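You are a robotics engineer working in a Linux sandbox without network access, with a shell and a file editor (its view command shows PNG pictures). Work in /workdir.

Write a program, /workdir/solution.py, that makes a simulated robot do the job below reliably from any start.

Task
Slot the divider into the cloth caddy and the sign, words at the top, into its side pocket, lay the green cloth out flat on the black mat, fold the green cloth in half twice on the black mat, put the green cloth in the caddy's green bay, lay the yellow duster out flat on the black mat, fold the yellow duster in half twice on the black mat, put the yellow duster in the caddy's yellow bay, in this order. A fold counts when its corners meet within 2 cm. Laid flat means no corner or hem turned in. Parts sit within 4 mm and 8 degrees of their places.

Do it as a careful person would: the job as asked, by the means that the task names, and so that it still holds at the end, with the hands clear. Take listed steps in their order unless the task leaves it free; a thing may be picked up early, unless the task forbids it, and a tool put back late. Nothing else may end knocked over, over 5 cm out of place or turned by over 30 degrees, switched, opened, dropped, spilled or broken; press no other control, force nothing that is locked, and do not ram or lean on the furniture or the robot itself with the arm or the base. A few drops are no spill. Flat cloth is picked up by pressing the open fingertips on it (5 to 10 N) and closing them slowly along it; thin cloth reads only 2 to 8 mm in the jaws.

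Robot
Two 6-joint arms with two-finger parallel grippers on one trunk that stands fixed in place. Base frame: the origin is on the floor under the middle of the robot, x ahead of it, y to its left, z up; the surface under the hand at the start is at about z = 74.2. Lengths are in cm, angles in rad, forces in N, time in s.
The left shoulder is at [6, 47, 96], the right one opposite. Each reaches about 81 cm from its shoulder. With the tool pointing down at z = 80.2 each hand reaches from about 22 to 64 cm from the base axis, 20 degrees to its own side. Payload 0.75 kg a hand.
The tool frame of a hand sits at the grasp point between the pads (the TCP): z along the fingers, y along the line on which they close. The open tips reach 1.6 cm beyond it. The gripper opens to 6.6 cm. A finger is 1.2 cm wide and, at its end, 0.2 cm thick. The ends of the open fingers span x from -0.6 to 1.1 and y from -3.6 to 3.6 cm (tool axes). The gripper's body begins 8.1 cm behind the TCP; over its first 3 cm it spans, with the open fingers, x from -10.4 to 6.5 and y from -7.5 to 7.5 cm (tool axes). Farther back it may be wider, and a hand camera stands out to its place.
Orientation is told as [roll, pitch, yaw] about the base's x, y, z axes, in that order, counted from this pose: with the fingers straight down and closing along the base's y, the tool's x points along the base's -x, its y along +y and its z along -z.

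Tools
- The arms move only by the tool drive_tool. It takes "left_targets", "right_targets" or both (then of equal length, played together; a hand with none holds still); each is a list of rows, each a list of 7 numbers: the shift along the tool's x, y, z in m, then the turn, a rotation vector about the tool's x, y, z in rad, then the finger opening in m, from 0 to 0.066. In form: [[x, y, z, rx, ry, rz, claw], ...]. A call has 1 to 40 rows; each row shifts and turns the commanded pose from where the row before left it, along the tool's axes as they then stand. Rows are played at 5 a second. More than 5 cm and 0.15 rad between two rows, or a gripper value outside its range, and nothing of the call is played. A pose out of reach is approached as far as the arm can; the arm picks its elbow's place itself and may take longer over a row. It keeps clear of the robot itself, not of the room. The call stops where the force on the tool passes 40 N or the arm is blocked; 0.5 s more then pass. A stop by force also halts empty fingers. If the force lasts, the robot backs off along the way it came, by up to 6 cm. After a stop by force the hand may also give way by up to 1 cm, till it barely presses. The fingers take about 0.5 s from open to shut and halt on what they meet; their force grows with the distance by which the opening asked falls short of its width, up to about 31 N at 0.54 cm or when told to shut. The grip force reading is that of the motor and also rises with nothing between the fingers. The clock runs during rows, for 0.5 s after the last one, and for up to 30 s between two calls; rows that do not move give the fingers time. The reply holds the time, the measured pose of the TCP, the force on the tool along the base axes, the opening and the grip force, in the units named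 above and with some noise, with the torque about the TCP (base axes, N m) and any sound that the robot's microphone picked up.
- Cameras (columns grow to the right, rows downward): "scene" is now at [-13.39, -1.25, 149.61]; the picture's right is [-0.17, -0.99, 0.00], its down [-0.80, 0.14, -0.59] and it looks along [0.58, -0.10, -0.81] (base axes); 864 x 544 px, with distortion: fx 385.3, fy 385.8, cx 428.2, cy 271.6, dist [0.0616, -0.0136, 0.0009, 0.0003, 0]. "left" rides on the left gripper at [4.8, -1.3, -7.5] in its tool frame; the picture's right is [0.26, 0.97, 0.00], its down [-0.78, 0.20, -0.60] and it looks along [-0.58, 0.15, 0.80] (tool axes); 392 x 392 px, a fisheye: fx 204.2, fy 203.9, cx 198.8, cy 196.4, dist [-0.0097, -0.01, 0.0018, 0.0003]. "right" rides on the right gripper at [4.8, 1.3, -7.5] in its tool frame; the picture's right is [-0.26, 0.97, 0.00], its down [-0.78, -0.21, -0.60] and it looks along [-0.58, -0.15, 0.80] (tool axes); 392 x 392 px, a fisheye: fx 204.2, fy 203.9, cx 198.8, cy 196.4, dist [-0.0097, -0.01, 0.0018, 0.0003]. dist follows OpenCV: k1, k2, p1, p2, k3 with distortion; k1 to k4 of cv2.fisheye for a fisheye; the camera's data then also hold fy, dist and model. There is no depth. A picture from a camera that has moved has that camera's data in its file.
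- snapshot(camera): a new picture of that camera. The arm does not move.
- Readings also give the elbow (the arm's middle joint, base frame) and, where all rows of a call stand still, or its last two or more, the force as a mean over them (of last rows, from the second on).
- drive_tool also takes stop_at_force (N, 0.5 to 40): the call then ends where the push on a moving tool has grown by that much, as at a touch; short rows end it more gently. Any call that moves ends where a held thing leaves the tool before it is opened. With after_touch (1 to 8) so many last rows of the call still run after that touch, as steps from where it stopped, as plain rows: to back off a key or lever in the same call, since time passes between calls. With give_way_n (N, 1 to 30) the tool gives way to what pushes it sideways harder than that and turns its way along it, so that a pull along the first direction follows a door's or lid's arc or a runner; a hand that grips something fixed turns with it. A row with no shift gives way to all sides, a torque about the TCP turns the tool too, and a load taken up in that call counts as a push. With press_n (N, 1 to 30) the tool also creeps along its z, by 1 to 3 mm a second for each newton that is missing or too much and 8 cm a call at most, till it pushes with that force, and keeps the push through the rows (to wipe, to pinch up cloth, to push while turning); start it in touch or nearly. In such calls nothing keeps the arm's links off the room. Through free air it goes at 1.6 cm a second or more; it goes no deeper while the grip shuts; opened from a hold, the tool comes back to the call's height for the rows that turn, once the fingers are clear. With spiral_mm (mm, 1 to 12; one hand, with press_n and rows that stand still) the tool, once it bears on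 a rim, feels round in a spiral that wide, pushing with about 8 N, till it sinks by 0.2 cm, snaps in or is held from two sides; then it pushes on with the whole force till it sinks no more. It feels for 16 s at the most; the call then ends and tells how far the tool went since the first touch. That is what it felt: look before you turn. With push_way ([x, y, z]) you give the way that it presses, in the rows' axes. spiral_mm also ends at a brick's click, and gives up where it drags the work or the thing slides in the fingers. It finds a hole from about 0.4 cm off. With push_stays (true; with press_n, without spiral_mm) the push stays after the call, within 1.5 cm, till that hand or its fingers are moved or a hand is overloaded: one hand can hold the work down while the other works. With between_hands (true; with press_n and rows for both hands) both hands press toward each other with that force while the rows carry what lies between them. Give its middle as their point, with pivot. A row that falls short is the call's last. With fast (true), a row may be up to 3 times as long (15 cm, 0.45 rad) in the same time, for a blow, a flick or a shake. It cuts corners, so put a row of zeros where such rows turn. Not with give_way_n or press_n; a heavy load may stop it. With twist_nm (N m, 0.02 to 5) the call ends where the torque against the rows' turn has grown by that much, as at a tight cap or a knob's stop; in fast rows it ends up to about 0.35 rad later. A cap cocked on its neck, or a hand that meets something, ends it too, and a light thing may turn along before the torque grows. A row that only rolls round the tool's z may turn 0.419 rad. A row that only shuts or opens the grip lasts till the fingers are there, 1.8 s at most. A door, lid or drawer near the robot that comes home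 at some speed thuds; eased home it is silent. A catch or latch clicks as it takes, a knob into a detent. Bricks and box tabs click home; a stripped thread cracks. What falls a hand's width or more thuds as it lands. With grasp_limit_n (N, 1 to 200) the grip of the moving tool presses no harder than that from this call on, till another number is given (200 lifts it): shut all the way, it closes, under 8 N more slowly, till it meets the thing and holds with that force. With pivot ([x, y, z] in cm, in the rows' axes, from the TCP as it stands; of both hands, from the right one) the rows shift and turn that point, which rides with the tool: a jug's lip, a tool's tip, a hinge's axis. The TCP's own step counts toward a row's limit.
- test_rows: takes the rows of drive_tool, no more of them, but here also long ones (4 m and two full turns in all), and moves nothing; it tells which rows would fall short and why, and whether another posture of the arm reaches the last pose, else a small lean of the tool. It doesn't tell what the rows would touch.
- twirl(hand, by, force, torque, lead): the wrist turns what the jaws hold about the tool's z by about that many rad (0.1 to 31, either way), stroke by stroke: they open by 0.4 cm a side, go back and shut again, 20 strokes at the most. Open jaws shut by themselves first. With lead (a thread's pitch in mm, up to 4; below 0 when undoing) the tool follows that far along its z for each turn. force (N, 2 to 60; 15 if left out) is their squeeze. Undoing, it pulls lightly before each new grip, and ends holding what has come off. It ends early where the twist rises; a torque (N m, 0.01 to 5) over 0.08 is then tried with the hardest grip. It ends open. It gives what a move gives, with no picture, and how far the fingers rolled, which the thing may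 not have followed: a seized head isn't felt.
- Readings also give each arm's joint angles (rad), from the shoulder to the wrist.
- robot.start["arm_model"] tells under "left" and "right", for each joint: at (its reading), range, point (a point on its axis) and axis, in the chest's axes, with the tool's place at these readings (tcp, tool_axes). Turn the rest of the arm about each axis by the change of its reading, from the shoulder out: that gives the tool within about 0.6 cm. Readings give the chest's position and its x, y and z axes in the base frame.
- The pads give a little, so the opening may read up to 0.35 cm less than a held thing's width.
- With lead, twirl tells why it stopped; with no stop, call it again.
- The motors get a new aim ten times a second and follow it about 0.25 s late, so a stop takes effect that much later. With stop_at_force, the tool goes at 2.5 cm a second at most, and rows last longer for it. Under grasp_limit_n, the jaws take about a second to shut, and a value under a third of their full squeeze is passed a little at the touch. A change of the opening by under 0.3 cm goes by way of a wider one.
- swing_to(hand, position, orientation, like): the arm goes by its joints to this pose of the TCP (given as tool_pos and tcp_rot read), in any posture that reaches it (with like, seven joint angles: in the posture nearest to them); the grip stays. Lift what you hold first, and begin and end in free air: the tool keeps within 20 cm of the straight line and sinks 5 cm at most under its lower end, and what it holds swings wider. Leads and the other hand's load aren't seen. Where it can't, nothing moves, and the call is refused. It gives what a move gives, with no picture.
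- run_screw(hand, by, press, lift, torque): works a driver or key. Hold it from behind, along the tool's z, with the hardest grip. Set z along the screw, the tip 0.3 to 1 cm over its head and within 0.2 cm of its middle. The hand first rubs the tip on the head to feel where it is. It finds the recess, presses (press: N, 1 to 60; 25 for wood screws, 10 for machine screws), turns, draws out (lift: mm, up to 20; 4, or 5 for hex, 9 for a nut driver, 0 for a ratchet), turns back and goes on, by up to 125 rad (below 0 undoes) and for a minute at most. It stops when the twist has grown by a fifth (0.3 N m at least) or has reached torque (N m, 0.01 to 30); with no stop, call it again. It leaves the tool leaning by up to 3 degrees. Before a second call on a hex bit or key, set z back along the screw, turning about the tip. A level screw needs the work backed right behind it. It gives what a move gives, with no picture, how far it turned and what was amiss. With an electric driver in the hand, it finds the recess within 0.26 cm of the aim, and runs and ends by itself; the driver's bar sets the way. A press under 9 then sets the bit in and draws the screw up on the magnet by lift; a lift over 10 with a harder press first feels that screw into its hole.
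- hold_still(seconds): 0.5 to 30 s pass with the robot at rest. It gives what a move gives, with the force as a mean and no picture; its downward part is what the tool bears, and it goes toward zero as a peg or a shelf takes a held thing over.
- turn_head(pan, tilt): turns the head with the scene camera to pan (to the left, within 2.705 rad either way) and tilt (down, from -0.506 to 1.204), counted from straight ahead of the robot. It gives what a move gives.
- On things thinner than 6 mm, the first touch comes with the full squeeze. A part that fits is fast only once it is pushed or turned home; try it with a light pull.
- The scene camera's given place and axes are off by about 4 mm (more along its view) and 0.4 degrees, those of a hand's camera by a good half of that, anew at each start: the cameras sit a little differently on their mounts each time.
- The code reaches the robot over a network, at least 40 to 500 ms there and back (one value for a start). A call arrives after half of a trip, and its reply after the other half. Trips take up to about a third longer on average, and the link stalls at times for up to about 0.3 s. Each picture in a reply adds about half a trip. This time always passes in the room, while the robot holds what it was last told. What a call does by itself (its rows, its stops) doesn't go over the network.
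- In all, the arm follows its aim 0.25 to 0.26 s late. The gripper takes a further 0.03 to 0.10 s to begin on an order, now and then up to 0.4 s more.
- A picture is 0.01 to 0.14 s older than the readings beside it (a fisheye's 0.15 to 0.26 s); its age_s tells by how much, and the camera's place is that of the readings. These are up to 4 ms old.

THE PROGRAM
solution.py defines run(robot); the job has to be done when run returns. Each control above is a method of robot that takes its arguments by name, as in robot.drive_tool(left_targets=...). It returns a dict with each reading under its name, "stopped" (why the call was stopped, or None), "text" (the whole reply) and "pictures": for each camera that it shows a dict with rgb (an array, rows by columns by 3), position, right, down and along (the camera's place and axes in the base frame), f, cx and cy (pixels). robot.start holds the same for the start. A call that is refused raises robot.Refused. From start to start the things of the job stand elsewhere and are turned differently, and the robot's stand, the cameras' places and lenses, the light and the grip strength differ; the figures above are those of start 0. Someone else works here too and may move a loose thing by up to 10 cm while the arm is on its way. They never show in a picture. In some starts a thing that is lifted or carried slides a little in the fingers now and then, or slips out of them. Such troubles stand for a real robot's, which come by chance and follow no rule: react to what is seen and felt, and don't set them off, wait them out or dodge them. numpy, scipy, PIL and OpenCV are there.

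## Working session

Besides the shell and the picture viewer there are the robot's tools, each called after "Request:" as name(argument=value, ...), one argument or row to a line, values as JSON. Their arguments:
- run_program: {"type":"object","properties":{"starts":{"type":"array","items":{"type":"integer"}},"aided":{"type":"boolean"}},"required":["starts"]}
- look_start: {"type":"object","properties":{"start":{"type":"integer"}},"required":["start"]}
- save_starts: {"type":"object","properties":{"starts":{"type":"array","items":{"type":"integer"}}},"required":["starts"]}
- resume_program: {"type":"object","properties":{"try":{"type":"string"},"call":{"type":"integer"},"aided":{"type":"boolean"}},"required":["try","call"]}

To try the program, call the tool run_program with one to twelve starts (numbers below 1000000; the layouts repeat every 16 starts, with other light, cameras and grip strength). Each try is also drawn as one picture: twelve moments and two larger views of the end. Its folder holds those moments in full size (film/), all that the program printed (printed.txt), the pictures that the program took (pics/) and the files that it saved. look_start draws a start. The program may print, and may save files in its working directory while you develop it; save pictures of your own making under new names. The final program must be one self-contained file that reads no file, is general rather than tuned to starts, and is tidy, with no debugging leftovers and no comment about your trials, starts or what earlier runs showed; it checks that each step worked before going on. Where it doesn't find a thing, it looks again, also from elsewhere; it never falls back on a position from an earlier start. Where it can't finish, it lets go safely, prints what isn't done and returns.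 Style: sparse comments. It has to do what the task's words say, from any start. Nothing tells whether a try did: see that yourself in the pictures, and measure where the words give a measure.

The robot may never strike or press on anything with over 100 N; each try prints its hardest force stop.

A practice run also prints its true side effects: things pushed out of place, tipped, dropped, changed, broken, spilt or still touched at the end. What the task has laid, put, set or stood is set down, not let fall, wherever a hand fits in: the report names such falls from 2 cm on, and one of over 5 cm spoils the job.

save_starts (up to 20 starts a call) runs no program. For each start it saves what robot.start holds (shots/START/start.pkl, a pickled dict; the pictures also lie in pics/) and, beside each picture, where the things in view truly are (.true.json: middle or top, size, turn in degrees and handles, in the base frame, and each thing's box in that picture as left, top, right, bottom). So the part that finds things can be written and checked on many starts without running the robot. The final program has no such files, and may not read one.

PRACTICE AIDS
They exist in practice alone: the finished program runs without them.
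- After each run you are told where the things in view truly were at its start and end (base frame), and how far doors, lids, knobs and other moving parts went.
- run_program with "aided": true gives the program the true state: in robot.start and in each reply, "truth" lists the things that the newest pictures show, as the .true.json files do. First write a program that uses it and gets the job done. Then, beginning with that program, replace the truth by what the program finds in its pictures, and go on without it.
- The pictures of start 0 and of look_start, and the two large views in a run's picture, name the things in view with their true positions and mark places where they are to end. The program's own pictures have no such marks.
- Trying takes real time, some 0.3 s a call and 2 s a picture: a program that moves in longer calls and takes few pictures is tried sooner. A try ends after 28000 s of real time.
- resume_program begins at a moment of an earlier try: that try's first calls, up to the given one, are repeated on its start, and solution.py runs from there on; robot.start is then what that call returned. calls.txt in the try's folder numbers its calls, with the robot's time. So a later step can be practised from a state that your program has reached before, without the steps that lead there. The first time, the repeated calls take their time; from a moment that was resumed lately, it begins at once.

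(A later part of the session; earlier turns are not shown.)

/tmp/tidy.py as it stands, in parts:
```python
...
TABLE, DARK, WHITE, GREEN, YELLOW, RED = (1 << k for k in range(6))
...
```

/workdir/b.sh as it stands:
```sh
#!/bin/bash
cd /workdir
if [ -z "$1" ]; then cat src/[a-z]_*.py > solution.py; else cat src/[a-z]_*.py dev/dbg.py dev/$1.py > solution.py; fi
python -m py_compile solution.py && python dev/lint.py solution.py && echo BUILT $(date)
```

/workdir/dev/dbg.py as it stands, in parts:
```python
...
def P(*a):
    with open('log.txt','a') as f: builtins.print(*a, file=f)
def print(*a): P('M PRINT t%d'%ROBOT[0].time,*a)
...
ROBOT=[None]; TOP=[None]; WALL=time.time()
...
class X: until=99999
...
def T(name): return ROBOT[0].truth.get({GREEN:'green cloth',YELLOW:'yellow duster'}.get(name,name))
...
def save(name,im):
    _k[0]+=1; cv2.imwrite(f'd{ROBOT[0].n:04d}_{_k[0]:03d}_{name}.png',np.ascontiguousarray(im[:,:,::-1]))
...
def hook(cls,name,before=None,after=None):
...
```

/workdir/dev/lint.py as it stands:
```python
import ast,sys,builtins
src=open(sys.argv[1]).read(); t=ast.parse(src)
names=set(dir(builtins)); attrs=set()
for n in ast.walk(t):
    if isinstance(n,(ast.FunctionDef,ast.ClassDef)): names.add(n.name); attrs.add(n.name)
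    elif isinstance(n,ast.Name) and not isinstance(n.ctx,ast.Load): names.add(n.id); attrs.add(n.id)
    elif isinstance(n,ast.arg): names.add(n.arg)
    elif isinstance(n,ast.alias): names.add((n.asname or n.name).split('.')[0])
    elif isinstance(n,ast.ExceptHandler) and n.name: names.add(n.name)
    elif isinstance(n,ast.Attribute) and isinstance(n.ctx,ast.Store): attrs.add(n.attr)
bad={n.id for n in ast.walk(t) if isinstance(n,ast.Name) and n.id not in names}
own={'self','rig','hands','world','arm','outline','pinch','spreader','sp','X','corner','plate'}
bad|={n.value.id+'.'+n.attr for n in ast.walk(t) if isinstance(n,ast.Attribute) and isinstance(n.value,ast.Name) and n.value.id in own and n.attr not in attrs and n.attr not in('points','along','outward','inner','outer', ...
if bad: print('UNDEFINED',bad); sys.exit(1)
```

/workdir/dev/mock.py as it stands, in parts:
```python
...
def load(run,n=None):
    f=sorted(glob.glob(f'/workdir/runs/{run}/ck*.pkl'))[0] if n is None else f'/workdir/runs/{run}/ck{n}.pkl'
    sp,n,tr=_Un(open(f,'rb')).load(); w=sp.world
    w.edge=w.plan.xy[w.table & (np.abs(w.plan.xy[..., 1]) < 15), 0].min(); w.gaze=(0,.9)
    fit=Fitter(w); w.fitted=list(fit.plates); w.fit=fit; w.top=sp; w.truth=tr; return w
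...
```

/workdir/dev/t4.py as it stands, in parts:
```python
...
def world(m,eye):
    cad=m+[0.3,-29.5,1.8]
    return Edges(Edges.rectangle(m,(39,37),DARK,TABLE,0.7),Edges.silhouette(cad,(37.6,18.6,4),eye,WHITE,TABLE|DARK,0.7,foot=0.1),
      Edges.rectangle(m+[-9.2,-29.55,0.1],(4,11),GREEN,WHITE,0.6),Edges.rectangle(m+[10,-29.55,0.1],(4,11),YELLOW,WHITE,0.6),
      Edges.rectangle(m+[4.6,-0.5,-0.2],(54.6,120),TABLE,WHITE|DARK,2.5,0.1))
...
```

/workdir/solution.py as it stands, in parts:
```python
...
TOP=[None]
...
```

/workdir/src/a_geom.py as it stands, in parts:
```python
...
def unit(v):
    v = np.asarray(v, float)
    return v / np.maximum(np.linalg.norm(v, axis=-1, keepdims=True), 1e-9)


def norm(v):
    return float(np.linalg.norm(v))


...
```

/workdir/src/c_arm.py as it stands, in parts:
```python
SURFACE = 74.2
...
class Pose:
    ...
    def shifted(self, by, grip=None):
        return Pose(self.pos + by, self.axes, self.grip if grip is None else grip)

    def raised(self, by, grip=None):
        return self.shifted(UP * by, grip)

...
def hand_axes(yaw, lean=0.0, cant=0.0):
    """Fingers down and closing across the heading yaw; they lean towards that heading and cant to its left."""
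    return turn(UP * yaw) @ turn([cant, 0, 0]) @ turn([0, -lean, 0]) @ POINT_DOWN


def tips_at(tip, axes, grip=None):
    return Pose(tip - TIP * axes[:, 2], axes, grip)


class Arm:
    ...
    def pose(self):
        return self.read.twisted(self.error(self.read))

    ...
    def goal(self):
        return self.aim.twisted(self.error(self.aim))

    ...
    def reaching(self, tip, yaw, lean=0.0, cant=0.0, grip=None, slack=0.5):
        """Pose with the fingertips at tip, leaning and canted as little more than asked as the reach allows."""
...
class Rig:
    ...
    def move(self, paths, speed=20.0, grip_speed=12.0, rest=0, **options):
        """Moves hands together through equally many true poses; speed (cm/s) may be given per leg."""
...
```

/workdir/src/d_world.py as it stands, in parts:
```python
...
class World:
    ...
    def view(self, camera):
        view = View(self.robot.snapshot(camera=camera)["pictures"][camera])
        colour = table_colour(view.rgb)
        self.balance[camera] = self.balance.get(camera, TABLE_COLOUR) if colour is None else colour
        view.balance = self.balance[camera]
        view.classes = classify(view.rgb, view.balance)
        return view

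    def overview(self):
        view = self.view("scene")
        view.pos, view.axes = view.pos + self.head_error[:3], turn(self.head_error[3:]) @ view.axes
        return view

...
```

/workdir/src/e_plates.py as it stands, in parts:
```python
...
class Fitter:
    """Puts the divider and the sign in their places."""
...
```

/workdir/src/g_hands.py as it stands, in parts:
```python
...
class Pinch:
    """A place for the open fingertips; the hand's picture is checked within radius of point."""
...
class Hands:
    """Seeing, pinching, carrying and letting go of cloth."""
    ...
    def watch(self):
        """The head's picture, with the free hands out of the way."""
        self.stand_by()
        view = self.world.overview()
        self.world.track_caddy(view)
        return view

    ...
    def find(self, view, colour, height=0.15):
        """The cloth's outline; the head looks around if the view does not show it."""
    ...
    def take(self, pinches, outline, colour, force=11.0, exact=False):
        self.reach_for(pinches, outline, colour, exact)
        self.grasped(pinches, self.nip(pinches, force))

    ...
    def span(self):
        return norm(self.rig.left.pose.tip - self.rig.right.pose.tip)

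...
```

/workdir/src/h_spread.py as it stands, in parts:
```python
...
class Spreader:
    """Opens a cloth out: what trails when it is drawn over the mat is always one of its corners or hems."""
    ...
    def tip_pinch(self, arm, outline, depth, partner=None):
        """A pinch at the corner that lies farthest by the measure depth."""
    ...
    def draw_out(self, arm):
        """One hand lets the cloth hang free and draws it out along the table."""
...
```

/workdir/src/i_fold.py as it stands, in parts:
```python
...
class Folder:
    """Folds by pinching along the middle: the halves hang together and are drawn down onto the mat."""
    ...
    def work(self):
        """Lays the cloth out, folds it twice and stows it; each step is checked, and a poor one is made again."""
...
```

```bash
cd /workdir && for r in 086_start94 088_start100; do echo "=== $r"; diff <(sed -n '/^class Hands/,/def cross_pinches/p' runs/$r/solution.py) <(sed -n '/^class Hands/,/def cross_pinches/p' runs/089_start112/solution.py) | cut -c1-200; done; tail -22 runs/088_start100/solution.py | cut -c1-220;  ls runs/089_start112/d17* runs/089_start123/d15* runs/089_start116/d4[78]*
```

```text
=== 086_start94
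165c165
<         for _ in range(3):
---
>         for _ in range(6):
303c303
<         self.doubtful, self.stale, self.smoothed, self.crosswise, self.open_corner = [], 0, 0, False, None
---
>         self.doubtful, self.share, self.stale, self.smoothed, self.crosswise = [], 0.0, 0, 0, False
371c371
<             hands.take(again, outline, self.colour, 8.0)
---
>             hands.take(again, outline, self.colour, 8.0 + 2 * (self.share > 0.8))
464c464,465
<         share, hint, self.open_corner, self.smoothed = outline.area / self.side ** 2, self.open_corner, None, 0
---
>         self.share = share = outline.area / self.side ** 2
>         self.smoothed = 0
482,483c483,484
<         pinch = len(hands.missed) < 3 and self.tip_pinch(rig.left, outline, lambda xy: 0.0 if hint is None else -norm(xy - hint))
<         if pinch and (hint is not None or share > 0.4):
---
>         pinch = len(hands.missed) < 3 and self.tip_pinch(rig.left, outline, lambda xy: 0.0)
>         if pinch and share > 0.4:
499,500c500,502
<                     self.trail(arm)
<                 return
---
>                     return self.trail(arm)
>                 if self.share < 0.6:
>                     return
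534c536
<     def release(self, arms, opening=2.4):
---
>     def release(self, arms, under=-UP, opening=2.4):
539c541,542
<             opened = here.shifted(here.axes[:, 1] * np.sign(here.axes[2, 1]) * opening / 2, opening)
---
>             way = here.axes[:, 1] * -np.sign(here.axes[:, 1] @ under)
>             opened = here.shifted(at(way, abs(way[2])) * opening / 2, opening)
547c550
<         share = 0.5 - 2.7 * self.thickness / self.side
---
>         share = 0.5 - (0.3 + 0.7 * self.thickness) / self.side
550c553
<         return self.hands.together(*(self.hands.ridge_pinches(arm, at(end - arm.side * inset * along, SURFACE), -arm.side * along, 16)
---
>         return self.hands.together(*(self.hands.ridge_pinches(arm, at(end - arm.side * inset * along, SURFACE), -arm.side * along, 16, X.open1)
556c559
<         hands.take(pinches, outline, self.colour, exact=True)
---
>         hands.take(pinches, outline, self.colour, X.force1, exact=True)
559d561
<         way = hands.over_edge(length, spreader.near + length - 0.5, 1.3)
560a563
>         way = hands.over_edge(length, spreader.near + length - 0.4 - 0.17 * middle, 1.3)
=== 088_start100
303c303
<         self.doubtful, self.stale, self.smoothed, self.crosswise, self.open_corner = [], 0, 0, False, None
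---
>         self.doubtful, self.share, self.stale, self.smoothed, self.crosswise = [], 0.0, 0, 0, False
371c371
<             hands.take(again, outline, self.colour, 8.0)
---
>             hands.take(again, outline, self.colour, 8.0 + 2 * (self.share > 0.8))
464c464,465
<         share, hint, self.open_corner, self.smoothed = outline.area / self.side ** 2, self.open_corner, None, 0
---
>         self.share = share = outline.area / self.side ** 2
>         self.smoothed = 0
482,483c483,484
<         pinch = len(hands.missed) < 3 and self.tip_pinch(rig.left, outline, lambda xy: 0.0 if hint is None else -norm(xy - hint))
<         if pinch and (hint is not None or share > 0.4):
---
>         pinch = len(hands.missed) < 3 and self.tip_pinch(rig.left, outline, lambda xy: 0.0)
>         if pinch and share > 0.4:
499,500c500,502
<                     self.trail(arm)
<                 return
---
>                     return self.trail(arm)
>                 if self.share < 0.6:
>                     return
548c550
<         share = 0.5 - X.shift1 / self.side
---
>         share = 0.5 - (0.3 + 0.7 * self.thickness) / self.side
        if plate is not which or done: return carry(arm,plate,held,target)
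        done.append(1); up=arm.goal.raised(5); tip=up.tip+share*at(target.tip-up.tip,0.0)
        f.rig.move({arm:[up,arm.reaching(tip,up.facing+0.3,0.2,cant,0.0)]},12); f.rig.grip({arm:4},20); f.rig.grip({arm:0},20)
        P('M DROPPED',plate.name)
    f.carry=c
@guarded
def run(robot):
    rig=Rig(robot); w=World(rig); rig.park(); w.survey(); w.calibrate(); f=Fitter(w); j=START-100
    dropping(f,*[(f.divider,0.0,0.35),(f.divider,0.8,0.3),(f.sign,0.0,0.4),(f.sign,1.0,0.4),(f.sign,0.0,-0.4),(f.divider,0.2,-0.3)][j%6])
    for p in f.plates:
        try: f.place(p)
        except Exception as e: P('M FAILED',repr(e)); rig.park()
    P('M PLATES',ROBOT[0].time)
    h=Hands(w); X.until=1250; X.once=1; X.f2=5; X.looks=40; X.short=1.3; X.accept=2.0
    for k in range(9):
        n=j//2*3+k; b=[n>>i&1 for i in range(4)]; g=START%2==0
        X.force1=(15,21)[b[0]]; X.open1=(4.0,3.0)[b[1]]; X.shift1=1.45 if g else 0.5; X.inset=2.6 if g else 2.0
        X.force=X.farforce=24 if g else (12,18)[b[0]^b[1]]; X.ridge=int(not g); X.rforce=(10,18)[b[0]]
        if g: X.tow=0; X.off=(0,2.5)[b[0]]; X.tcant=(0.5,-0.3)[b[1]]; X.ecant=(0.3,-0.1)[b[2]]; X.touch=(0.55,0.3)[b[0]^b[1]^b[2]]
        else: X.tow=(7.5,0)[b[1]]; X.off=0; X.tcant=(0.4,-0.2)[b[2]]; X.ecant=0.0; X.touch=0.62
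        P('M CYCLE',k,{k:getattr(X,k) for k in VARY})
        cloth(h,(GREEN,YELLOW)[START%2])
runs/089_start112/d173_22_laid1.png
runs/089_start112/d176_23_look.png
runs/089_start116/d476_82_nip1.png
runs/089_start116/d480_83_laid1.png
runs/089_start116/d483_84_look.png
runs/089_start116/d485_85_aim.png
runs/089_start116/d489_86_look.png
runs/089_start123/d152_19_nip1.png
runs/089_start123/d156_20_laid1.png
runs/089_start123/d159_21_look.png
```

```bash
cd /workdir && cat > dev/p_r.py <<'EOF'
class _Un(pickle.Unpickler):
    def persistent_load(self,p): return ROBOT[0] if p=='R' else globals()[p[1:]]
def _shot(tag):
    def f(*a,**k):
        v=TOP[0].world.overview(); save(tag,v.rgb); P('   shot',tag,T(GREEN)['own_corners'],[a.pose.tip for a in TOP[0].rig.arms],[a.force for a in TOP[0].rig.arms])
    return f
hook(Hands,'stand_by',before=_shot('sb'))
@guarded
def run(robot):
    old,n,robot.truth=_Un(open('/workdir/runs/089_start123/ck159.pkl','rb')).load(); robot.n=n
    w=old.world; fit=Fitter(w); w.fitted=list(fit.plates); h=Hands(w)
    f=Folder('green cloth',Spreader(h,GREEN,28.0,0.3),fit); X.until=robot.time+75
    f.work()
EOF
./b.sh p_r; sed -n '155,162p' runs/089_start123/calls.txt | cut -c1-150
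```

```text
BUILT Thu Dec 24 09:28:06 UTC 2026
155 351.6 s drive_tool
156 351.9 s snapshot
157 354.6 s drive_tool
158 358.4 s drive_tool
159 358.8 s snapshot
160 363.1 s drive_tool
161 363.5 s snapshot
162 365.1 s drive_tool
```

Request:
resume_program(
  try="089_start123",
  call=159,
  aided=true,
)

```text
start 123: the program ran to its end; ended at 440 s after 38 calls; force stops 1, the hardest at 40 N; side effects: wipes green is still touched; picture: runs/091_start123/film.png
truly, at the start (base frame, cm): red divider middle [44.3, -0.7, 76.7], turned -91.0 degrees; white sign middle [54.5, -16.9, 77.7], turned -75.0 degrees; green cloth middle [37.9, 28.5, 77.0], its own corners [[42.5, 36.0, 74.4], [34.8, 30.4, 74.3], [31.6, 21.8, 74.3], [40.4, 38.1, 77.6]], 18% lying open; caddy's green bay top [38.4, -36.0, 74.4], turned -90.0 degrees; yellow duster middle [56.7, 24.0, 75.5], its own corners [[58.2, 31.0, 74.1], [60.7, 19.9, 74.1], [59.5, 19.0, 77.2], [52.8, 35.1, 74.2]], 31% lying open; caddy's yellow bay top [57.6, -36.0, 74.4], turned -90.0 degrees; cloth caddy middle [48.0, -37.0, 76.0], turned -90.0 degrees
truly, at the end (base frame, cm): red divider middle [48.1, -35.9, 76.9], turned -90.0 degrees; white sign middle [48.0, -46.3, 77.9], turned 180.0 degrees; green cloth middle [36.6, -3.4, 76.3], its own corners [[37.1, -12.8, 74.5], [29.6, -4.8, 78.0], [35.1, 9.2, 74.5], [33.6, 1.9, 74.5]], 29% lying open; black mat top [47.7, -6.5, 74.2], turned -90.0 degrees; caddy's green bay top [38.4, -36.0, 74.4], turned -90.0 degrees; yellow duster middle [56.7, 24.0, 75.5], its own corners [[58.2, 31.0, 74.1], [60.7, 19.9, 74.1], [59.5, 19.0, 77.2], [52.8, 35.1, 74.2]], 31% lying open; cloth caddy middle [48.0, -37.0, 76.0], turned -90.0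 degrees
CRASH
```

```bash
cd /workdir; cut -c1-260 runs/091_start123/log.txt; ls runs/091_start123
```

```text
   shot sb [[35.9, -40.4, 82.0], [34.3, -40.0, 81.4], [36.0, -16.9, 75.6], [36.3, -17.3, 74.5]] [array([36.62, 36.08, 93.19]), array([ 36.67, -36.17,  93.26])] [array([ 4.62, -1.62, -0.2 ]), array([ 4.77,  1.46, -0.36])]
M SNAG right 163
M PRINT t362 green cloth: it has caught on a finger; it is laid out again
   > unhook 163
   > draw_out 163
   shot sb [[35.7, -14.4, 74.4], [33.6, -12.6, 74.5], [32.9, 12.1, 75.6], [32.7, 7.9, 74.5]] [array([36.54, 36.16, 93.16]), array([ 37.87, -15.29,  76.18])] [array([ 2.5, -1.1,  0.3]), array([1.9, 2.8, 0.4])]
LOOK 167 t 370.1 wall 491 held ['right'] area 0.39 (0.38, [[35.7, -14.4, 74.4], [33.6, -12.6, 74.5], [32.9, 12.1, 75.6], [32.7, 7.9, 74.5]]) apart [32.2, 1.8]
   locate left [-0.9  -0.73]
   nip 11.0 [0.27] [33.0]
   pinched left 0.27 at [32.91 11.56] [ 0.18 -0.07  0.48] [ 2.1 -2.3 12.3] 386.7
   shot sb [[35.3, -33.5, 102.6], [33.8, -27.6, 101.0], [37.4, -8.9, 83.6], [34.2, -26.9, 84.1]] [array([ 36.8 , -10.04,  82.69]), array([ 37.34, -26.24, 112.34])] [array([-6.15,  0.91, 21.34]), array([ -7.9 ,   7.  , -27.52])]
   > draw_out 178
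   ! 180 404.6 ['stopped in row 13 (left hand): the force on the tool passed its limit at 40 N (the readings are from after the stop); the commanded pose is now the measured one'] 
M PRINT t404 green cloth: stopped in row 13 (left hand): the force on the tool passed its limit at 40 N (the readings are from after the stop); the commanded pose is now the measured one
   > carry_on 180
   shot sb [[30.5, -34.2, 83.3], [30.9, -21.2, 86.7], [31.1, 5.2, 92.2], [33.5, -12.6, 74.8]] [array([31.82,  4.32, 92.13]), array([ 34.89, -29.75,  94.18])] [array([-3.2, -3.4, -1.4]), array([ 0. ,  9.7, -3.5])]
   > draw_out 182
   ! 184 414.1 ['stopped in row 14 (left hand): the arm was blocked; the commanded pose is now the measured one'] 
   shot sb [[28.9, -29.3, 83.7], [31.3, -17.5, 86.3], [32.8, 9.2, 89.8], [32.7, -10.0, 74.6]] [array([33.45,  8.42, 89.68]), array([ 33.56, -25.96,  95.1 ])] [array([-2.4, -3.1,  1.1]), array([-1.5,  8. , -4.6])]
   shot sb [[30.7, -36.7, 87.1], [28.2, -28.0, 83.9], [22.9, -27.3, 70.0], [30.7, -18.1, 74.5]] [array([51.34, -2.07, 77.06]), array([ 34.21, -27.18,  95.11])] [array([ 1. , -1. , -2.7]), array([ 0.7,  1. , -0.9])]
M SNAG right 194
M PRINT t431 green cloth: it has caught on a finger; it is laid out again
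   > unhook 194
   > draw_out 194
Traceback (most recent call last):
  File "solution.py", line 2258, in run
    try: fn(ROBOT[0])
         ~~^^^^^^^^^^
  File "solution.py", line 2357, in run
    f.work()
    ~~~~~~^^
  File "solution.py", line 2162, in work
    if self.advance():
       ~~~~~~~~~~~~^^
  File "solution.py", line 2299, in wrapped
    r=fn(*a,**k)
  File "solution.py", line 2137, in advance
    spreader.unhook(snagged)
    ~~~~~~~~~~~~~~~^^^^^^^^^
  File "solution.py", line 2299, in wrapped
    r=fn(*a,**k)
  File "solution.py", line 1791, in unhook
    outline, hold = hands.find(hands.watch(), self.colour), arm.goal.tip[:2]
                               ~~~~~~~~~~~^^
  File "solution.py", line 2298, in wrapped
    if before: before(*a,**k)
               ~~~~~~^^^^^^^^
  File "solution.py", line 2310, in _until
    if ROBOT[0].time>X.until: raise Trouble('time')
                              ^^^^^^^^^^^^^^^^^^^^^
<run_path>.Trouble: time

calls.txt
d0160_001_sb.png
d0163_002_snag.png
d0166_003_sb.png
d0167_004_look.png
d0177_005_sb.png
d0182_006_sb.png
d0186_007_sb.png
d0190_008_sb.png
d0194_009_snag.png
film
film.png
h0167_look.pkl
log.txt
pics
printed.txt
solution.py
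```

View /workdir/runs/091_start123/film.png

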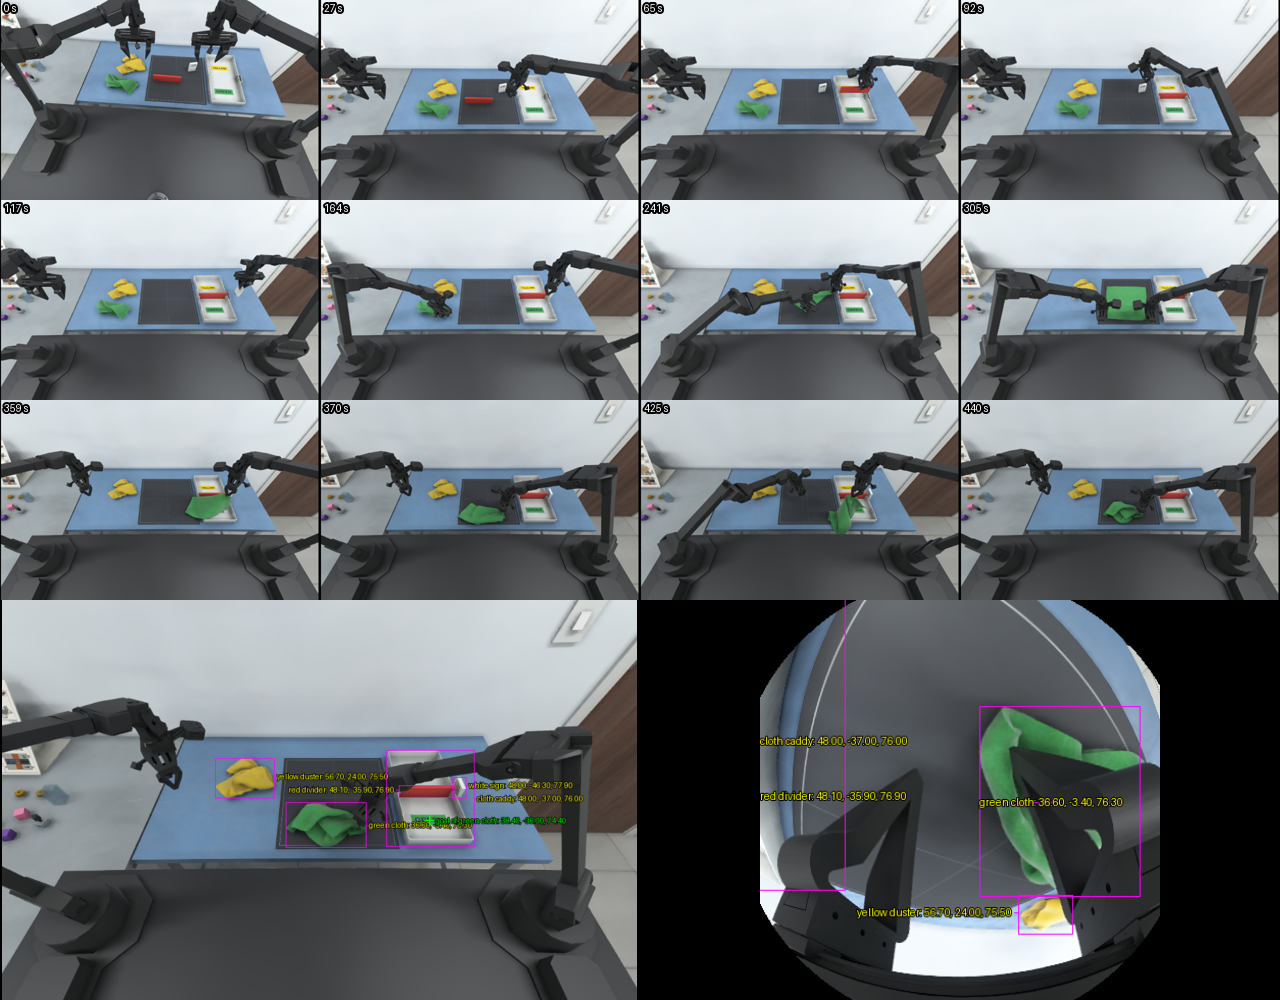

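```bash
cd /workdir && for s in "089_start119 177 10" "089_start114 471 40" "089_start116 483 12" "088_start107 625 12" "050_start77 237 14" "089_start112 190 16" "089_start123 159 16"; do set -- $s; echo "== $s"; grep -v 'locate\|touch\|^     \[\|square\|  span\|  hem' runs/$1/log.txt | grep -A$3 "^LOOK $2 " | cut -c1-175; done; ls runs/091_start123/pics runs/091_start123/film
```

```text
== 089_start119 177 10
LOOK 177 t 305.3 wall 528 held [] area 0.76 (0.7, [[38.0, -35.5, 94.5], [54.4, -34.4, 74.7], [49.7, -9.7, 74.5], [25.6, -23.2, 74.3]])
   pinched right 0.74 at [ 45.25 -17.  ] [ 0.11 -0.6  -0.02] [-0.1 -0.1 12.7] 319.3
LOOK 191 t 335.5 wall 597 held [] area 0.33 (0.33, [[39.5, -17.7, 74.9], [43.5, 4.2, 75.0], [37.5, -6.4, 74.5], [31.6, -9.8, 74.5]])
   pinched left 0.8 at [ 32.32 -10.93] [0.81 0.13 0.87] [-0.3  4.5 13.3] 355.6
LOOK 202 t 364.7 wall 654 held ['left'] area 0.33 (0.32, [[44.3, 28.3, 74.3], [36.9, 26.0, 74.4], [24.0, 13.9, 72.2], [35.4, 32.7, 75.8]])
LOOK 206 t 371.6 wall 667 held [] area 0.35 (0.33, [[43.6, 28.9, 74.3], [33.5, 22.6, 74.4], [24.9, 15.0, 66.4], [33.5, 30.4, 77.7]])
   pinched left 0.61 at [39.58 24.72] [-0.17  0.09  0.22] [-2.8  0.3 14.5] 392.4
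LOOK 218 t 404.9 wall 723 held ['left'] area 0.57 (0.57, [[34.9, 17.6, 75.3], [46.4, 3.4, 74.7], [31.0, 8.4, 74.5], [40.5, 27.9, 74.2]])
   pinched right 0.34 at [46.91  4.26] [-0.6   0.74  0.68] [-5.6 -5.1 12.6] 421.7
   spread 33.8 hem False leading [0.33 1.  ] middle -5.563979395292475
LOOK 233 t 439.8 wall 782 held ['left', 'right'] area 0.54 (0.52, [[42.3, 0.8, 76.2], [52.1, -21.6, 76.6], [33.3, -6.1, 74.9], [51.4, 4.9, 74.4]])
== 089_start114 471 40
LOOK 471 t 1002.2 wall 1775 held [] area 0.3 (0.16, [[27.7, 26.4, 74.1], [30.5, 33.0, 77.8], [37.2, 29.9, 87.3], [30.7, 29.7, 74.1]])
   pinched left 0.45 at [29.27 29.16] [ 0.18 -0.05  0.28] [ 1.6 -0.7 11.8] 1025.8
LOOK 483 t 1038.2 wall 1863 held ['left'] area 0.22 (0.19, [[35.3, 38.0, 76.8], [40.8, 30.5, 74.2], [34.0, 31.1, 74.3], [42.8, 22.9, 74.3]])
LOOK 487 t 1045.6 wall 1879 held [] area 0.27 (0.19, [[34.1, 40.8, 74.1], [36.3, 37.5, 76.8], [30.9, 31.7, 86.6], [41.4, 25.6, 74.1]])
M   mishap 489 the cloth is not where it was seen
LOOK 493 t 1058.2 wall 1905 held [] area 0.29 (0.19, [[34.2, 40.9, 74.1], [35.7, 38.2, 76.4], [30.4, 33.2, 86.3], [41.4, 25.7, 74.1]])
M   mishap 495 the cloth is not where it was seen
LOOK 499 t 1068.1 wall 1928 held [] area 0.29 (0.19, [[34.3, 41.0, 74.2], [35.9, 38.1, 76.4], [30.2, 33.0, 86.4], [41.4, 25.8, 74.1]])
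M   mishap 501 the cloth is not where it was seen
LOOK 505 t 1077.8 wall 1950 held [] area 0.28 (0.19, [[34.3, 41.1, 74.2], [36.1, 37.7, 76.5], [29.9, 32.9, 86.7], [41.3, 25.8, 74.1]])
   pinched left 0.87 at [40.25 37.25] [-0.36 -0.27 -0.51] [ 0.9 -0.1 12.8] 1097.2
LOOK 516 t 1108.2 wall 2037 held ['left'] area 0.29 (0.31, [[35.7, 14.7, 74.3], [30.3, 24.2, 75.3], [37.8, 31.5, 76.8], [41.8, 20.6, 74.4]])
LOOK 520 t 1115.5 wall 2055 held [] area 0.32 (0.25, [[32.9, 17.7, 74.6], [29.0, 30.6, 77.5], [32.9, 28.7, 87.1], [41.5, 25.5, 74.3]])
   ! 526 1131.1 ['stopped in row 8 (left hand): the held thing left the tool; the commanded pose is now the measured one']
   pinched left 0.34 at [34.52 19.71] [ 0.28 -0.16  0.06] [ 2.  -0.2 11.7] 1136.2
LOOK 532 t 1148.5 wall 2136 held ['left'] area 0.33 (0.33, [[34.8, 8.2, 74.8], [38.2, 21.2, 79.5], [33.6, 30.2, 74.6], [39.3, 13.1, 74.3]])
   pinched right 0.28 at [35.44  9.62] [-0.4   0.52  0.51] [-0.9  2.3 12.4] 1170.2
   spread 29.2 hem False leading [0.19 1.  ] middle 2.307818508654491
LOOK 548 t 1188.3 wall 2229 held ['left', 'right'] area 0.35 (0.32, [[54.9, -13.5, 75.8], [45.3, 5.3, 75.8], [47.0, 15.0, 74.7], [42.7, 0.5, 74.3]])
M   mishap 552 the cloth is not where it was seen
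LOOK 555 t 1207.1 wall 2274 held ['right'] area 0.31 (0.29, [[55.1, -13.7, 75.7], [52.0, 10.3, 74.3], [45.8, 8.9, 74.3], [48.8, 2.2, 74.3]])
   pinched left 0.81 at [47.03  8.14] [ 0.59  0.53 -0.05] [ 4.5 -0.7 12.5] 1228.0
   spread 36.6 hem False leading [-1.   0.7] middle 9.307818508654492
LOOK 576 t 1250.3 wall 2357 held ['right', 'left'] area 0.49 (0.45, [[52.6, -9.7, 76.2], [34.5, 9.0, 74.6], [52.0, 28.4, 76.1], [37.9, 11.1, 74.3]])
Traceback (most recent call last):
  File "solution.py", line 2117, in run
    try: fn(ROBOT[0])
         ~~^^^^^^^^^^
  File "solution.py", line 2261, in run
    cloth(h,(GREEN,YELLOW)[k%2])
    ~~~~~^^^^^^^^^^^^^^^^^^^^^^^
  File "solution.py", line 2247, in cloth
    f.work(); P('M DONE',ROBOT[0].time)
    ~~~~~~^^
  File "solution.py", line 2059, in work
    if ROBOT[0].time > X.until: raise Trouble('time')
                                ^^^^^^^^^^^^^^^^^^^^^
<run_path>.Trouble: time

== 089_start116 483 12
LOOK 483 t 1128.9 wall 1947 held [] area 0.39 (0.24, [[37.2, 21.2, 74.3], [37.1, 21.7, 74.5], [36.7, 37.2, 81.5], [39.9, 36.3, 81.5]])
M y f1 483 t1128 WORST 3.3 [ 3.2 -0.9  0. ] [-0.1  0.5  0.2] box [17.2 26.3] at [-10.   35.6]
   neat 1 17.16 26.31 0.684
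M   AGAIN
M   mishap 485 the cloth is not where it was seen
LOOK 489 t 1143.3 wall 1979 held [] area 0.41 (0.24, [[37.2, 21.2, 74.3], [37.0, 21.7, 74.4], [36.9, 37.2, 81.6], [38.5, 34.1, 81.3]])
   pinched left 0.41 at [52.28 46.29] [-0.1  -0.4   0.18] [-3.3 -0.4 12.7] 1164.2
LOOK 500 t 1176.2 wall 2054 held ['left'] area 0.33 (0.36, [[30.7, 7.5, 74.3], [33.3, 5.7, 74.3], [42.8, 28.2, 74.1], [44.2, 23.7, 74.8]])
   pinched right 0.37 at [30.65  9.42] [ 0.59 -0.33  0.55] [2.3 3.2 8.9] 1199.6
   spread 25.6 hem True leading [ 1. -1.] middle -4.603567266168095
LOOK 518 t 1224.6 wall 2164 held [] area 0.34 (0.31, [[56.1, -18.7, 75.9], [57.5, -19.0, 76.3], [49.2, 5.8, 74.3], [55.8, -3.5, 74.3]])
   pinched left 0.23 at [49.61  4.95] [0.43 0.26 0.35] [-0.1  2.4 11.2] 1243.9
LOOK 530 t 1254.7 wall 2212 held ['left'] area 0.4 (0.4, [[30.2, -2.6, 75.8], [40.7, 7.3, 74.8], [37.3, 32.2, 76.0], [41.0, 12.1, 74.3]])
== 088_start107 625 12
LOOK 625 t 1095.6 wall 1673 held [] area 0.39 (0.27, [[31.3, 23.2, 74.1], [30.7, 23.6, 74.1], [28.5, 25.0, 74.1], [38.1, 37.7, 93.6]])
   pinched left 0.21 at [30.08 25.55] [-0.16 -0.22  0.14] [ 0.  -0.8  9.9] 1108.5
LOOK 635 t 1118.6 wall 1734 held ['left'] area 0.33 (0.34, [[36.9, 0.4, 74.4], [36.2, 7.4, 74.7], [34.9, 32.9, 77.2], [35.6, 9.0, 74.5]])
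   pinched right 0.21 at [37.72  2.08] [-0.23  0.3  -0.15] [ 4.   5.5 13.1] 1134.3
   spread 35.1 hem False leading [-1.  1.] middle -4.317808686466418
LOOK 651 t 1149.0 wall 1800 held ['left', 'right'] area 0.34 (0.33, [[51.1, -23.5, 75.1], [37.9, -3.6, 74.3], [50.9, 15.3, 76.4], [41.4, -3.9, 74.3]])
M   mishap 655 the cloth is not where it was seen
LOOK 658 t 1160.5 wall 1827 held ['right'] area 0.23 (0.22, [[51.8, -24.2, 75.2], [51.2, -3.0, 75.0], [42.8, -10.4, 76.2], [48.5, -3.8, 74.3]])
   pinched left 0.24 at [47.42 -5.16] [0.44 0.04 0.7 ] [-0.3  1.  14. ] 1172.5
   spread 20.2 hem False leading [-1.    0.66] middle -4.317808686466418
LOOK 672 t 1186.7 wall 1900 held ['right', 'left'] area 0.34 (0.32, [[58.3, -15.7, 75.0], [57.1, 7.2, 74.9], [34.2, -1.7, 74.3], [55.3, 5.5, 74.9]])
   pinched right 0.21 at [36.01  0.4 ] [ 0.64 -0.29  0.21] [ 1.  -1.6 12.7] 1205.3
   spread 22.5 hem True leading [-0.98 -1.  ] middle -3.5678086864664182
== 050_start77 237 14
LOOK 237 t 461.6 wall 579 held [] area 0.46 (0.28, [[31.9, 22.0, 74.3], [51.0, 28.2, 74.1], [29.1, 35.6, 82.6], [35.4, 33.1, 82.5]])
   pinched left 0.41 at [50.78 47.11] [-0.06 -0.2   0.03] [ 0.1 -0.7 12.8] 479.7
LOOK 248 t 490.5 wall 629 held ['left'] area 0.39 (0.36, [[35.0, 8.8, 74.3], [38.8, 8.3, 75.6], [38.3, 26.7, 74.4], [40.5, 29.7, 75.5]])
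   pinched right 0.2 at [34.36 10.69] [0.3  0.29 0.41] [ 5.   4.9 14.5] 504.9
   spread 26.8 hem True leading [ 0.95 -1.  ] middle 2.2882006329392435
Traceback (most recent call last):
  File "solution.py", line 1978, in run
    try: fn(ROBOT[0])
         ~~^^^^^^^^^^
  File "solution.py", line 2106, in run
    cloth(Hands(w),(GREEN,YELLOW)[START%2])
    ~~~~~^^^^^^^^^^^^^^^^^^^^^^^^^^^^^^^^^^
  File "solution.py", line 2102, in cloth
    f.work(); P('M DONE',ROBOT[0].time); h.rig.park(); DBG_note(f,'end'); measure(f,'stow')
    ~~~~~~^^
== 089_start112 190 16
LOOK 190 t 380.9 wall 691 held [] area 0.36 (0.22, [[27.8, -19.3, 74.6], [30.9, -19.8, 74.5], [43.9, -37.6, 85.1], [36.1, -39.7, 82.4]])
   pinched right 1.52 at [ 35.25 -24.5 ] [ 0.12 -0.1   0.62] [ 0.  -1.4 13.8] 396.1
LOOK 204 t 418.4 wall 791 held [] area 0.31 (0.23, [[37.3, -17.2, 74.6], [34.4, -16.1, 75.0], [35.9, -39.2, 81.8], [30.8, -36.9, 81.0]])
   pinched right 1.33 at [ 43.25 -39.5 ] [ 0.21  0.27 -0.19] [ 0.2  0.9 12. ] 436.6
LOOK 219 t 459.6 wall 879 held [] area 0.39 (0.26, [[35.7, -22.5, 74.5], [34.5, -20.5, 75.4], [35.1, -41.5, 83.0], [29.8, -37.8, 82.5]])
   pinched right 1.49 at [ 27.  -29.5] [0.38 0.22 0.56] [-0.3 -0.7 13.2] 474.8
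LOOK 233 t 493.2 wall 969 held [] area 0.39 (0.21, [[39.6, -24.4, 74.8], [34.1, -22.2, 74.5], [35.2, -39.5, 82.1], [31.9, -40.1, 82.1]])
   pinched right 1.92 at [ 35.5  -33.25] [0.16 0.26 0.78] [ 1.8  0.  14.1] 507.7
LOOK 247 t 531.8 wall 1069 held [] area 0.35 (0.22, [[37.7, -20.9, 75.0], [32.3, -20.9, 74.5], [35.5, -41.4, 81.0], [31.2, -40.6, 80.2]])
   ! 254 544.5 ['stopped in row 4 (right hand): the held thing left the tool; the commanded pose is now the measured one']
   pinched right 1.36 at [ 34.25 -27.5 ] [-0.45 -0.13  1.55] [-1.5 -1.1  1.4] 550.8
   ! 260 558.9 ['right hand out of reach, approached as far as the arm can: row 1 (row 1: the arm is stretched; short by 2.7 cm and 0.07 rad)']
LOOK 267 t 571.1 wall 1182 held [] area 0.35 (0.19, [[40.3, -23.4, 74.5], [29.2, -22.9, 74.7], [37.6, -36.7, 83.7], [32.1, -36.8, 84.0]])
   pinched right 0.31 at [ 43.25 -42.5 ] [-0.1   0.48 -0.27] [2.  1.7 8.7] 591.9
LOOK 282 t 615.0 wall 1271 held [] area 0.32 (0.21, [[37.0, -23.0, 74.5], [30.2, -22.6, 74.7], [38.9, -37.3, 82.5], [33.8, -38.5, 81.8]])
   pinched right 0.71 at [ 36.  -33.5] [0.08 0.11 0.86] [-0.6 -0.5  7.6] 635.6
LOOK 296 t 653.9 wall 1367 held [] area 0.37 (0.22, [[39.6, -21.2, 75.6], [29.0, -24.2, 74.6], [40.3, -35.9, 82.6], [33.2, -36.3, 81.5]])
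== 089_start123 159 16
LOOK 159 t 358.4 wall 627 held [] area 0.45 (0.27, [[35.8, -40.4, 82.0], [34.1, -40.0, 81.4], [36.0, -16.9, 75.6], [36.3, -17.3, 74.5]])
M g f1 159 t358 WORST 1.8 [-0.3  0.4  1.1] [ 1.7 -0.4  0.6] box [18.2 33.6] at [-12.2 -22.2]
   neat 1 18.22 33.61 0.577
M   AGAIN
   pinched right 1.38 at [ 46.25 -36.5 ] [0.02 0.79 0.14] [ 2.3  4.1 12.3] 376.6
LOOK 173 t 394.1 wall 715 held [] area 0.5 (0.32, [[34.8, -41.8, 83.1], [32.5, -39.8, 81.8], [34.5, -15.8, 74.7], [32.7, -18.3, 74.5]])
   pinched right 1.3 at [ 38.25 -20.5 ] [ 0.27 -0.21  0.38] [-1.3 -1.1 13.9] 418.2
LOOK 188 t 436.7 wall 829 held [] area 0.62 (0.33, [[34.3, -42.5, 83.6], [31.2, -40.9, 82.1], [34.0, -16.6, 74.8], [33.1, -19.3, 74.5]])
   pinched right 1.84 at [ 47.25 -39.5 ] [ 0.48  0.04 -0.01] [ 3.7 -1.5  7.7] 473.4
LOOK 202 t 495.2 wall 967 held [] area 0.36 (0.21, [[32.7, -42.9, 83.6], [31.6, -41.3, 82.3], [28.8, -23.9, 74.5], [30.6, -22.5, 74.5]])
   ! 208 506.9 ['stopped in row 3 (right hand): the force on the tool passed its limit at 40 N (the readings are from after the stop); the commanded pose is now the measured o
M   mishap 208 stopped in row 3 (right hand): the force on the tool passed 
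LOOK 212 t 513.7 wall 1032 held [] area 0.36 (0.2, [[28.7, -41.9, 82.8], [28.7, -40.8, 81.7], [28.5, -24.9, 74.5], [30.3, -23.5, 74.4]])
   ! 218 524.9 ['stopped in row 3 (right hand): the force on the tool passed its limit at 40 N (the readings are from after the stop); the commanded pose is now the measured o
M   mishap 218 stopped in row 3 (right hand): the force on the tool passed 
LOOK 222 t 530.9 wall 1092 held [] area 0.34 (0.2, [[30.0, -40.4, 82.3], [29.8, -39.4, 81.4], [28.8, -24.5, 74.5], [30.7, -22.7, 74.5]])
   pinched right 1.13 at [ 47.75 -44.  ] [-0.44 -0.02  0.32] [-9.4  0.3 15.9] 545.7
runs/091_start123/film:
00_0s.png
01_27s.png
02_65s.png
03_92s.png
04_117s.png
05_164s.png
06_241s.png
07_305s.png
08_359s.png
09_370s.png
10_425s.png
11_440s.png

runs/091_start123/pics:
195_scene.json
195_scene.png
196_scene.json
196_scene.png
197_scene.json
197_scene.png
199_scene.json
199_scene.png
202_scene.json
202_scene.png
203_scene.json
203_scene.png
205_left.json
205_left.png
214_scene.json
214_scene.png
219_scene.json
219_scene.png
223_scene.json
223_scene.png
227_scene.json
227_scene.png
229_scene.json
229_scene.png
231_scene.json
231_scene.png
```

```bash
cd /workdir && cp dev/p_r.py dev/p_r0.py && cat > dev/p_r.py <<'EOF'
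class _Un(pickle.Unpickler):
    def persistent_load(self,p): return ROBOT[0] if p=='R' else globals()[p[1:]]
def shot(w,cam,tag):
    v=w.view(cam); save(tag,v.rgb); return v
@guarded
def run(robot):
    old,n,robot.truth=_Un(open('/workdir/runs/089_start123/ck159.pkl','rb')).load(); robot.n=n
    w=old.world; fit=Fitter(w); w.fitted=list(fit.plates); h=Hands(w); rig=w.rig; R,L=rig.right,rig.left
    shot(w,'right','r0')
    tip=np.array([40,-3,SURFACE+26.])
    rig.move({R:[R.goal.raised(12),R.reaching(tip,0.0,0.0,0.0,6.0)]},25,rest=3); shot(w,'right','r1')
    ax=hand_axes(-np.pi/2,0.9)
    rig.move({L:tips_at(tip+[0,11,-2],ax,6.6)},25,rest=2); shot(w,'left','l1')
    rig.move({R:R.reaching(tip,1.4,0.0,0.0,6.0)},25,rest=3); shot(w,'left','l2'); shot(w,'right','r2')
EOF
./b.sh p_r
```

```text
BUILT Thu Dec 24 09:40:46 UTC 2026
```

Request:
resume_program(
  try="089_start123",
  call=159,
  aided=true,
)

```text
start 123: the program ran to its end; ended at 374 s after 8 calls; force stops 0; side effects: wipes green is still touched; picture: runs/092_start123/film.png
truly, at the start (base frame, cm): red divider middle [44.3, -0.7, 76.7], turned -91.0 degrees; white sign middle [54.5, -16.9, 77.7], turned -75.0 degrees; green cloth middle [37.9, 28.5, 77.0], its own corners [[42.5, 36.0, 74.4], [34.8, 30.4, 74.3], [31.6, 21.8, 74.3], [40.4, 38.1, 77.6]], 18% lying open; caddy's green bay top [38.4, -36.0, 74.4], turned -90.0 degrees; yellow duster middle [56.7, 24.0, 75.5], its own corners [[58.2, 31.0, 74.1], [60.7, 19.9, 74.1], [59.5, 19.0, 77.2], [52.8, 35.1, 74.2]], 31% lying open; caddy's yellow bay top [57.6, -36.0, 74.4], turned -90.0 degrees; cloth caddy middle [48.0, -37.0, 76.0], turned -90.0 degrees
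truly, at the end (base frame, cm): red divider middle [48.1, -35.9, 76.9], turned -90.0 degrees; white sign middle [48.0, -46.3, 77.9], turned 180.0 degrees; green cloth middle [39.0, -2.3, 86.3], its own corners [[42.0, -11.2, 91.1], [40.0, -11.0, 89.9], [38.9, -1.2, 74.5], [38.2, -2.6, 74.7]], 15% lying open; black mat top [47.7, -6.5, 74.2], turned -90.0 degrees; caddy's green bay top [38.4, -36.0, 74.4], turned -90.0 degrees; yellow duster middle [56.7, 24.0, 75.5], its own corners [[58.2, 31.0, 74.1], [60.7, 19.9, 74.1], [59.5, 19.0, 77.2], [52.8, 35.1, 74.2]], 31% lying open; caddy's yellow bay top [57.6, -36.0, 74.4], turned -90.0 degrees; cloth caddy middle [48.0, -37.0, 76.0], turned -90.0 degrees
```

```bash
cd /workdir && python - <<'EOF'
import cv2,glob,numpy as np
fs=sorted(glob.glob('runs/092_start123/d*.png')); print(fs)
ims=[cv2.resize(cv2.convertScaleAbs(cv2.imread(f),alpha=1.6),None,fx=1.35,fy=1.35,interpolation=cv2.INTER_CUBIC) for f in fs]
ims+= [np.zeros_like(ims[0])]*(6-len(ims))
cv2.imwrite('v/a.png',np.vstack([np.hstack(ims[:3]),np.hstack(ims[3:6])]))
EOF
```

```text
['runs/092_start123/d0160_001_r0.png', 'runs/092_start123/d0162_002_r1.png', 'runs/092_start123/d0164_003_l1.png', 'runs/092_start123/d0166_004_l2.png', 'runs/092_start123/d0167_005_r2.png']
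```

View /workdir/v/a.png

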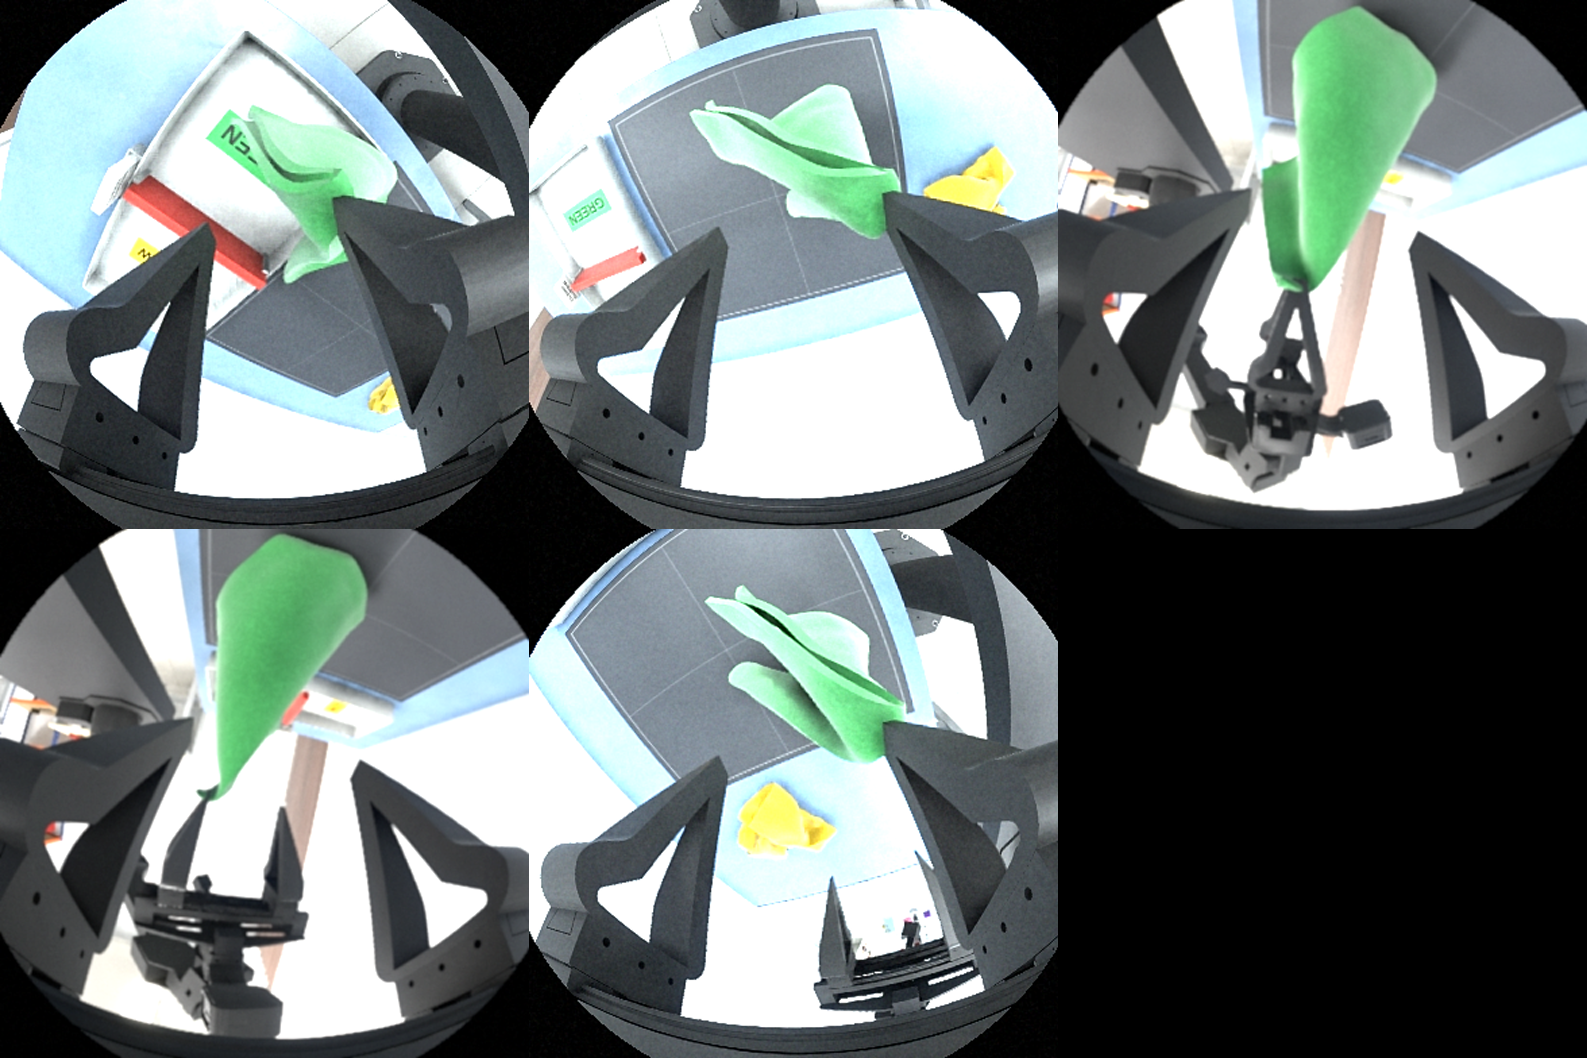

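```bash
cd /workdir && cat > dev/p_r.py <<'EOF'
class _Un(pickle.Unpickler):
    def persistent_load(self,p): return ROBOT[0] if p=='R' else globals()[p[1:]]
def shot(w,cam,tag):
    v=w.view(cam); save(tag,v.rgb); return v
@guarded
def run(robot):
    old,n,robot.truth=_Un(open('/workdir/runs/089_start123/ck159.pkl','rb')).load(); robot.n=n
    w=old.world; fit=Fitter(w); w.fitted=list(fit.plates); h=Hands(w); rig=w.rig; R,L=rig.right,rig.left
    sp=Spreader(h,GREEN,28.0,0.3)
    h.held[R]=Pinch(R,R.goal,R.goal.tip[:2],0.0); sp.draw_out(R)
    o,hold=h.find(h.watch(),GREEN),R.goal.tip[:2]
    h.take([sp.tip_pinch(L,o,lambda xy:norm(xy-hold),hold)],o,GREEN)
    def st(tag):
        w.overview(); P(tag,robot.time,'R',R.pose.tip,R.force,'L',L.pose.tip,L.force,L.width,'span',round(h.span(),1),'facing',round(R.pose.facing,2),'pull in tool',unit(L.pose.tip-R.pose.tip)@R.pose.axes,T(GREEN)['own_corners'])
    z=SURFACE+12
    rig.move({L:L.reaching(np.array([38,15,z]),L.goal.facing,0.1,0,0.0),R:R.reaching(np.array([38,-14,z]),0.0,0.0,0,1.5)},15,rest=1); st('up')
    y=-14
    for k in range(4):
        y-=2; rig.move({R:R.reaching(np.array([38,y,z]),0.0,0.0,0,1.5),L:L.goal.shifted([0,2,0])},8,rest=2); st('pull')
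        if abs(R.force[1])>18: break
    for fc in (0.8,1.6,2.4,3.0,1.5,0.0,-0.8,-1.6):
        rig.move({R:R.reaching(np.array([38,y,z]),fc,0.0,0,1.5)},8,rest=2); st('turn')
        if abs(R.force[1])<6: break
    shot(w,'right','r')
EOF
./b.sh p_r
```

```text
BUILT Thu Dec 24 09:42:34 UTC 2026
```

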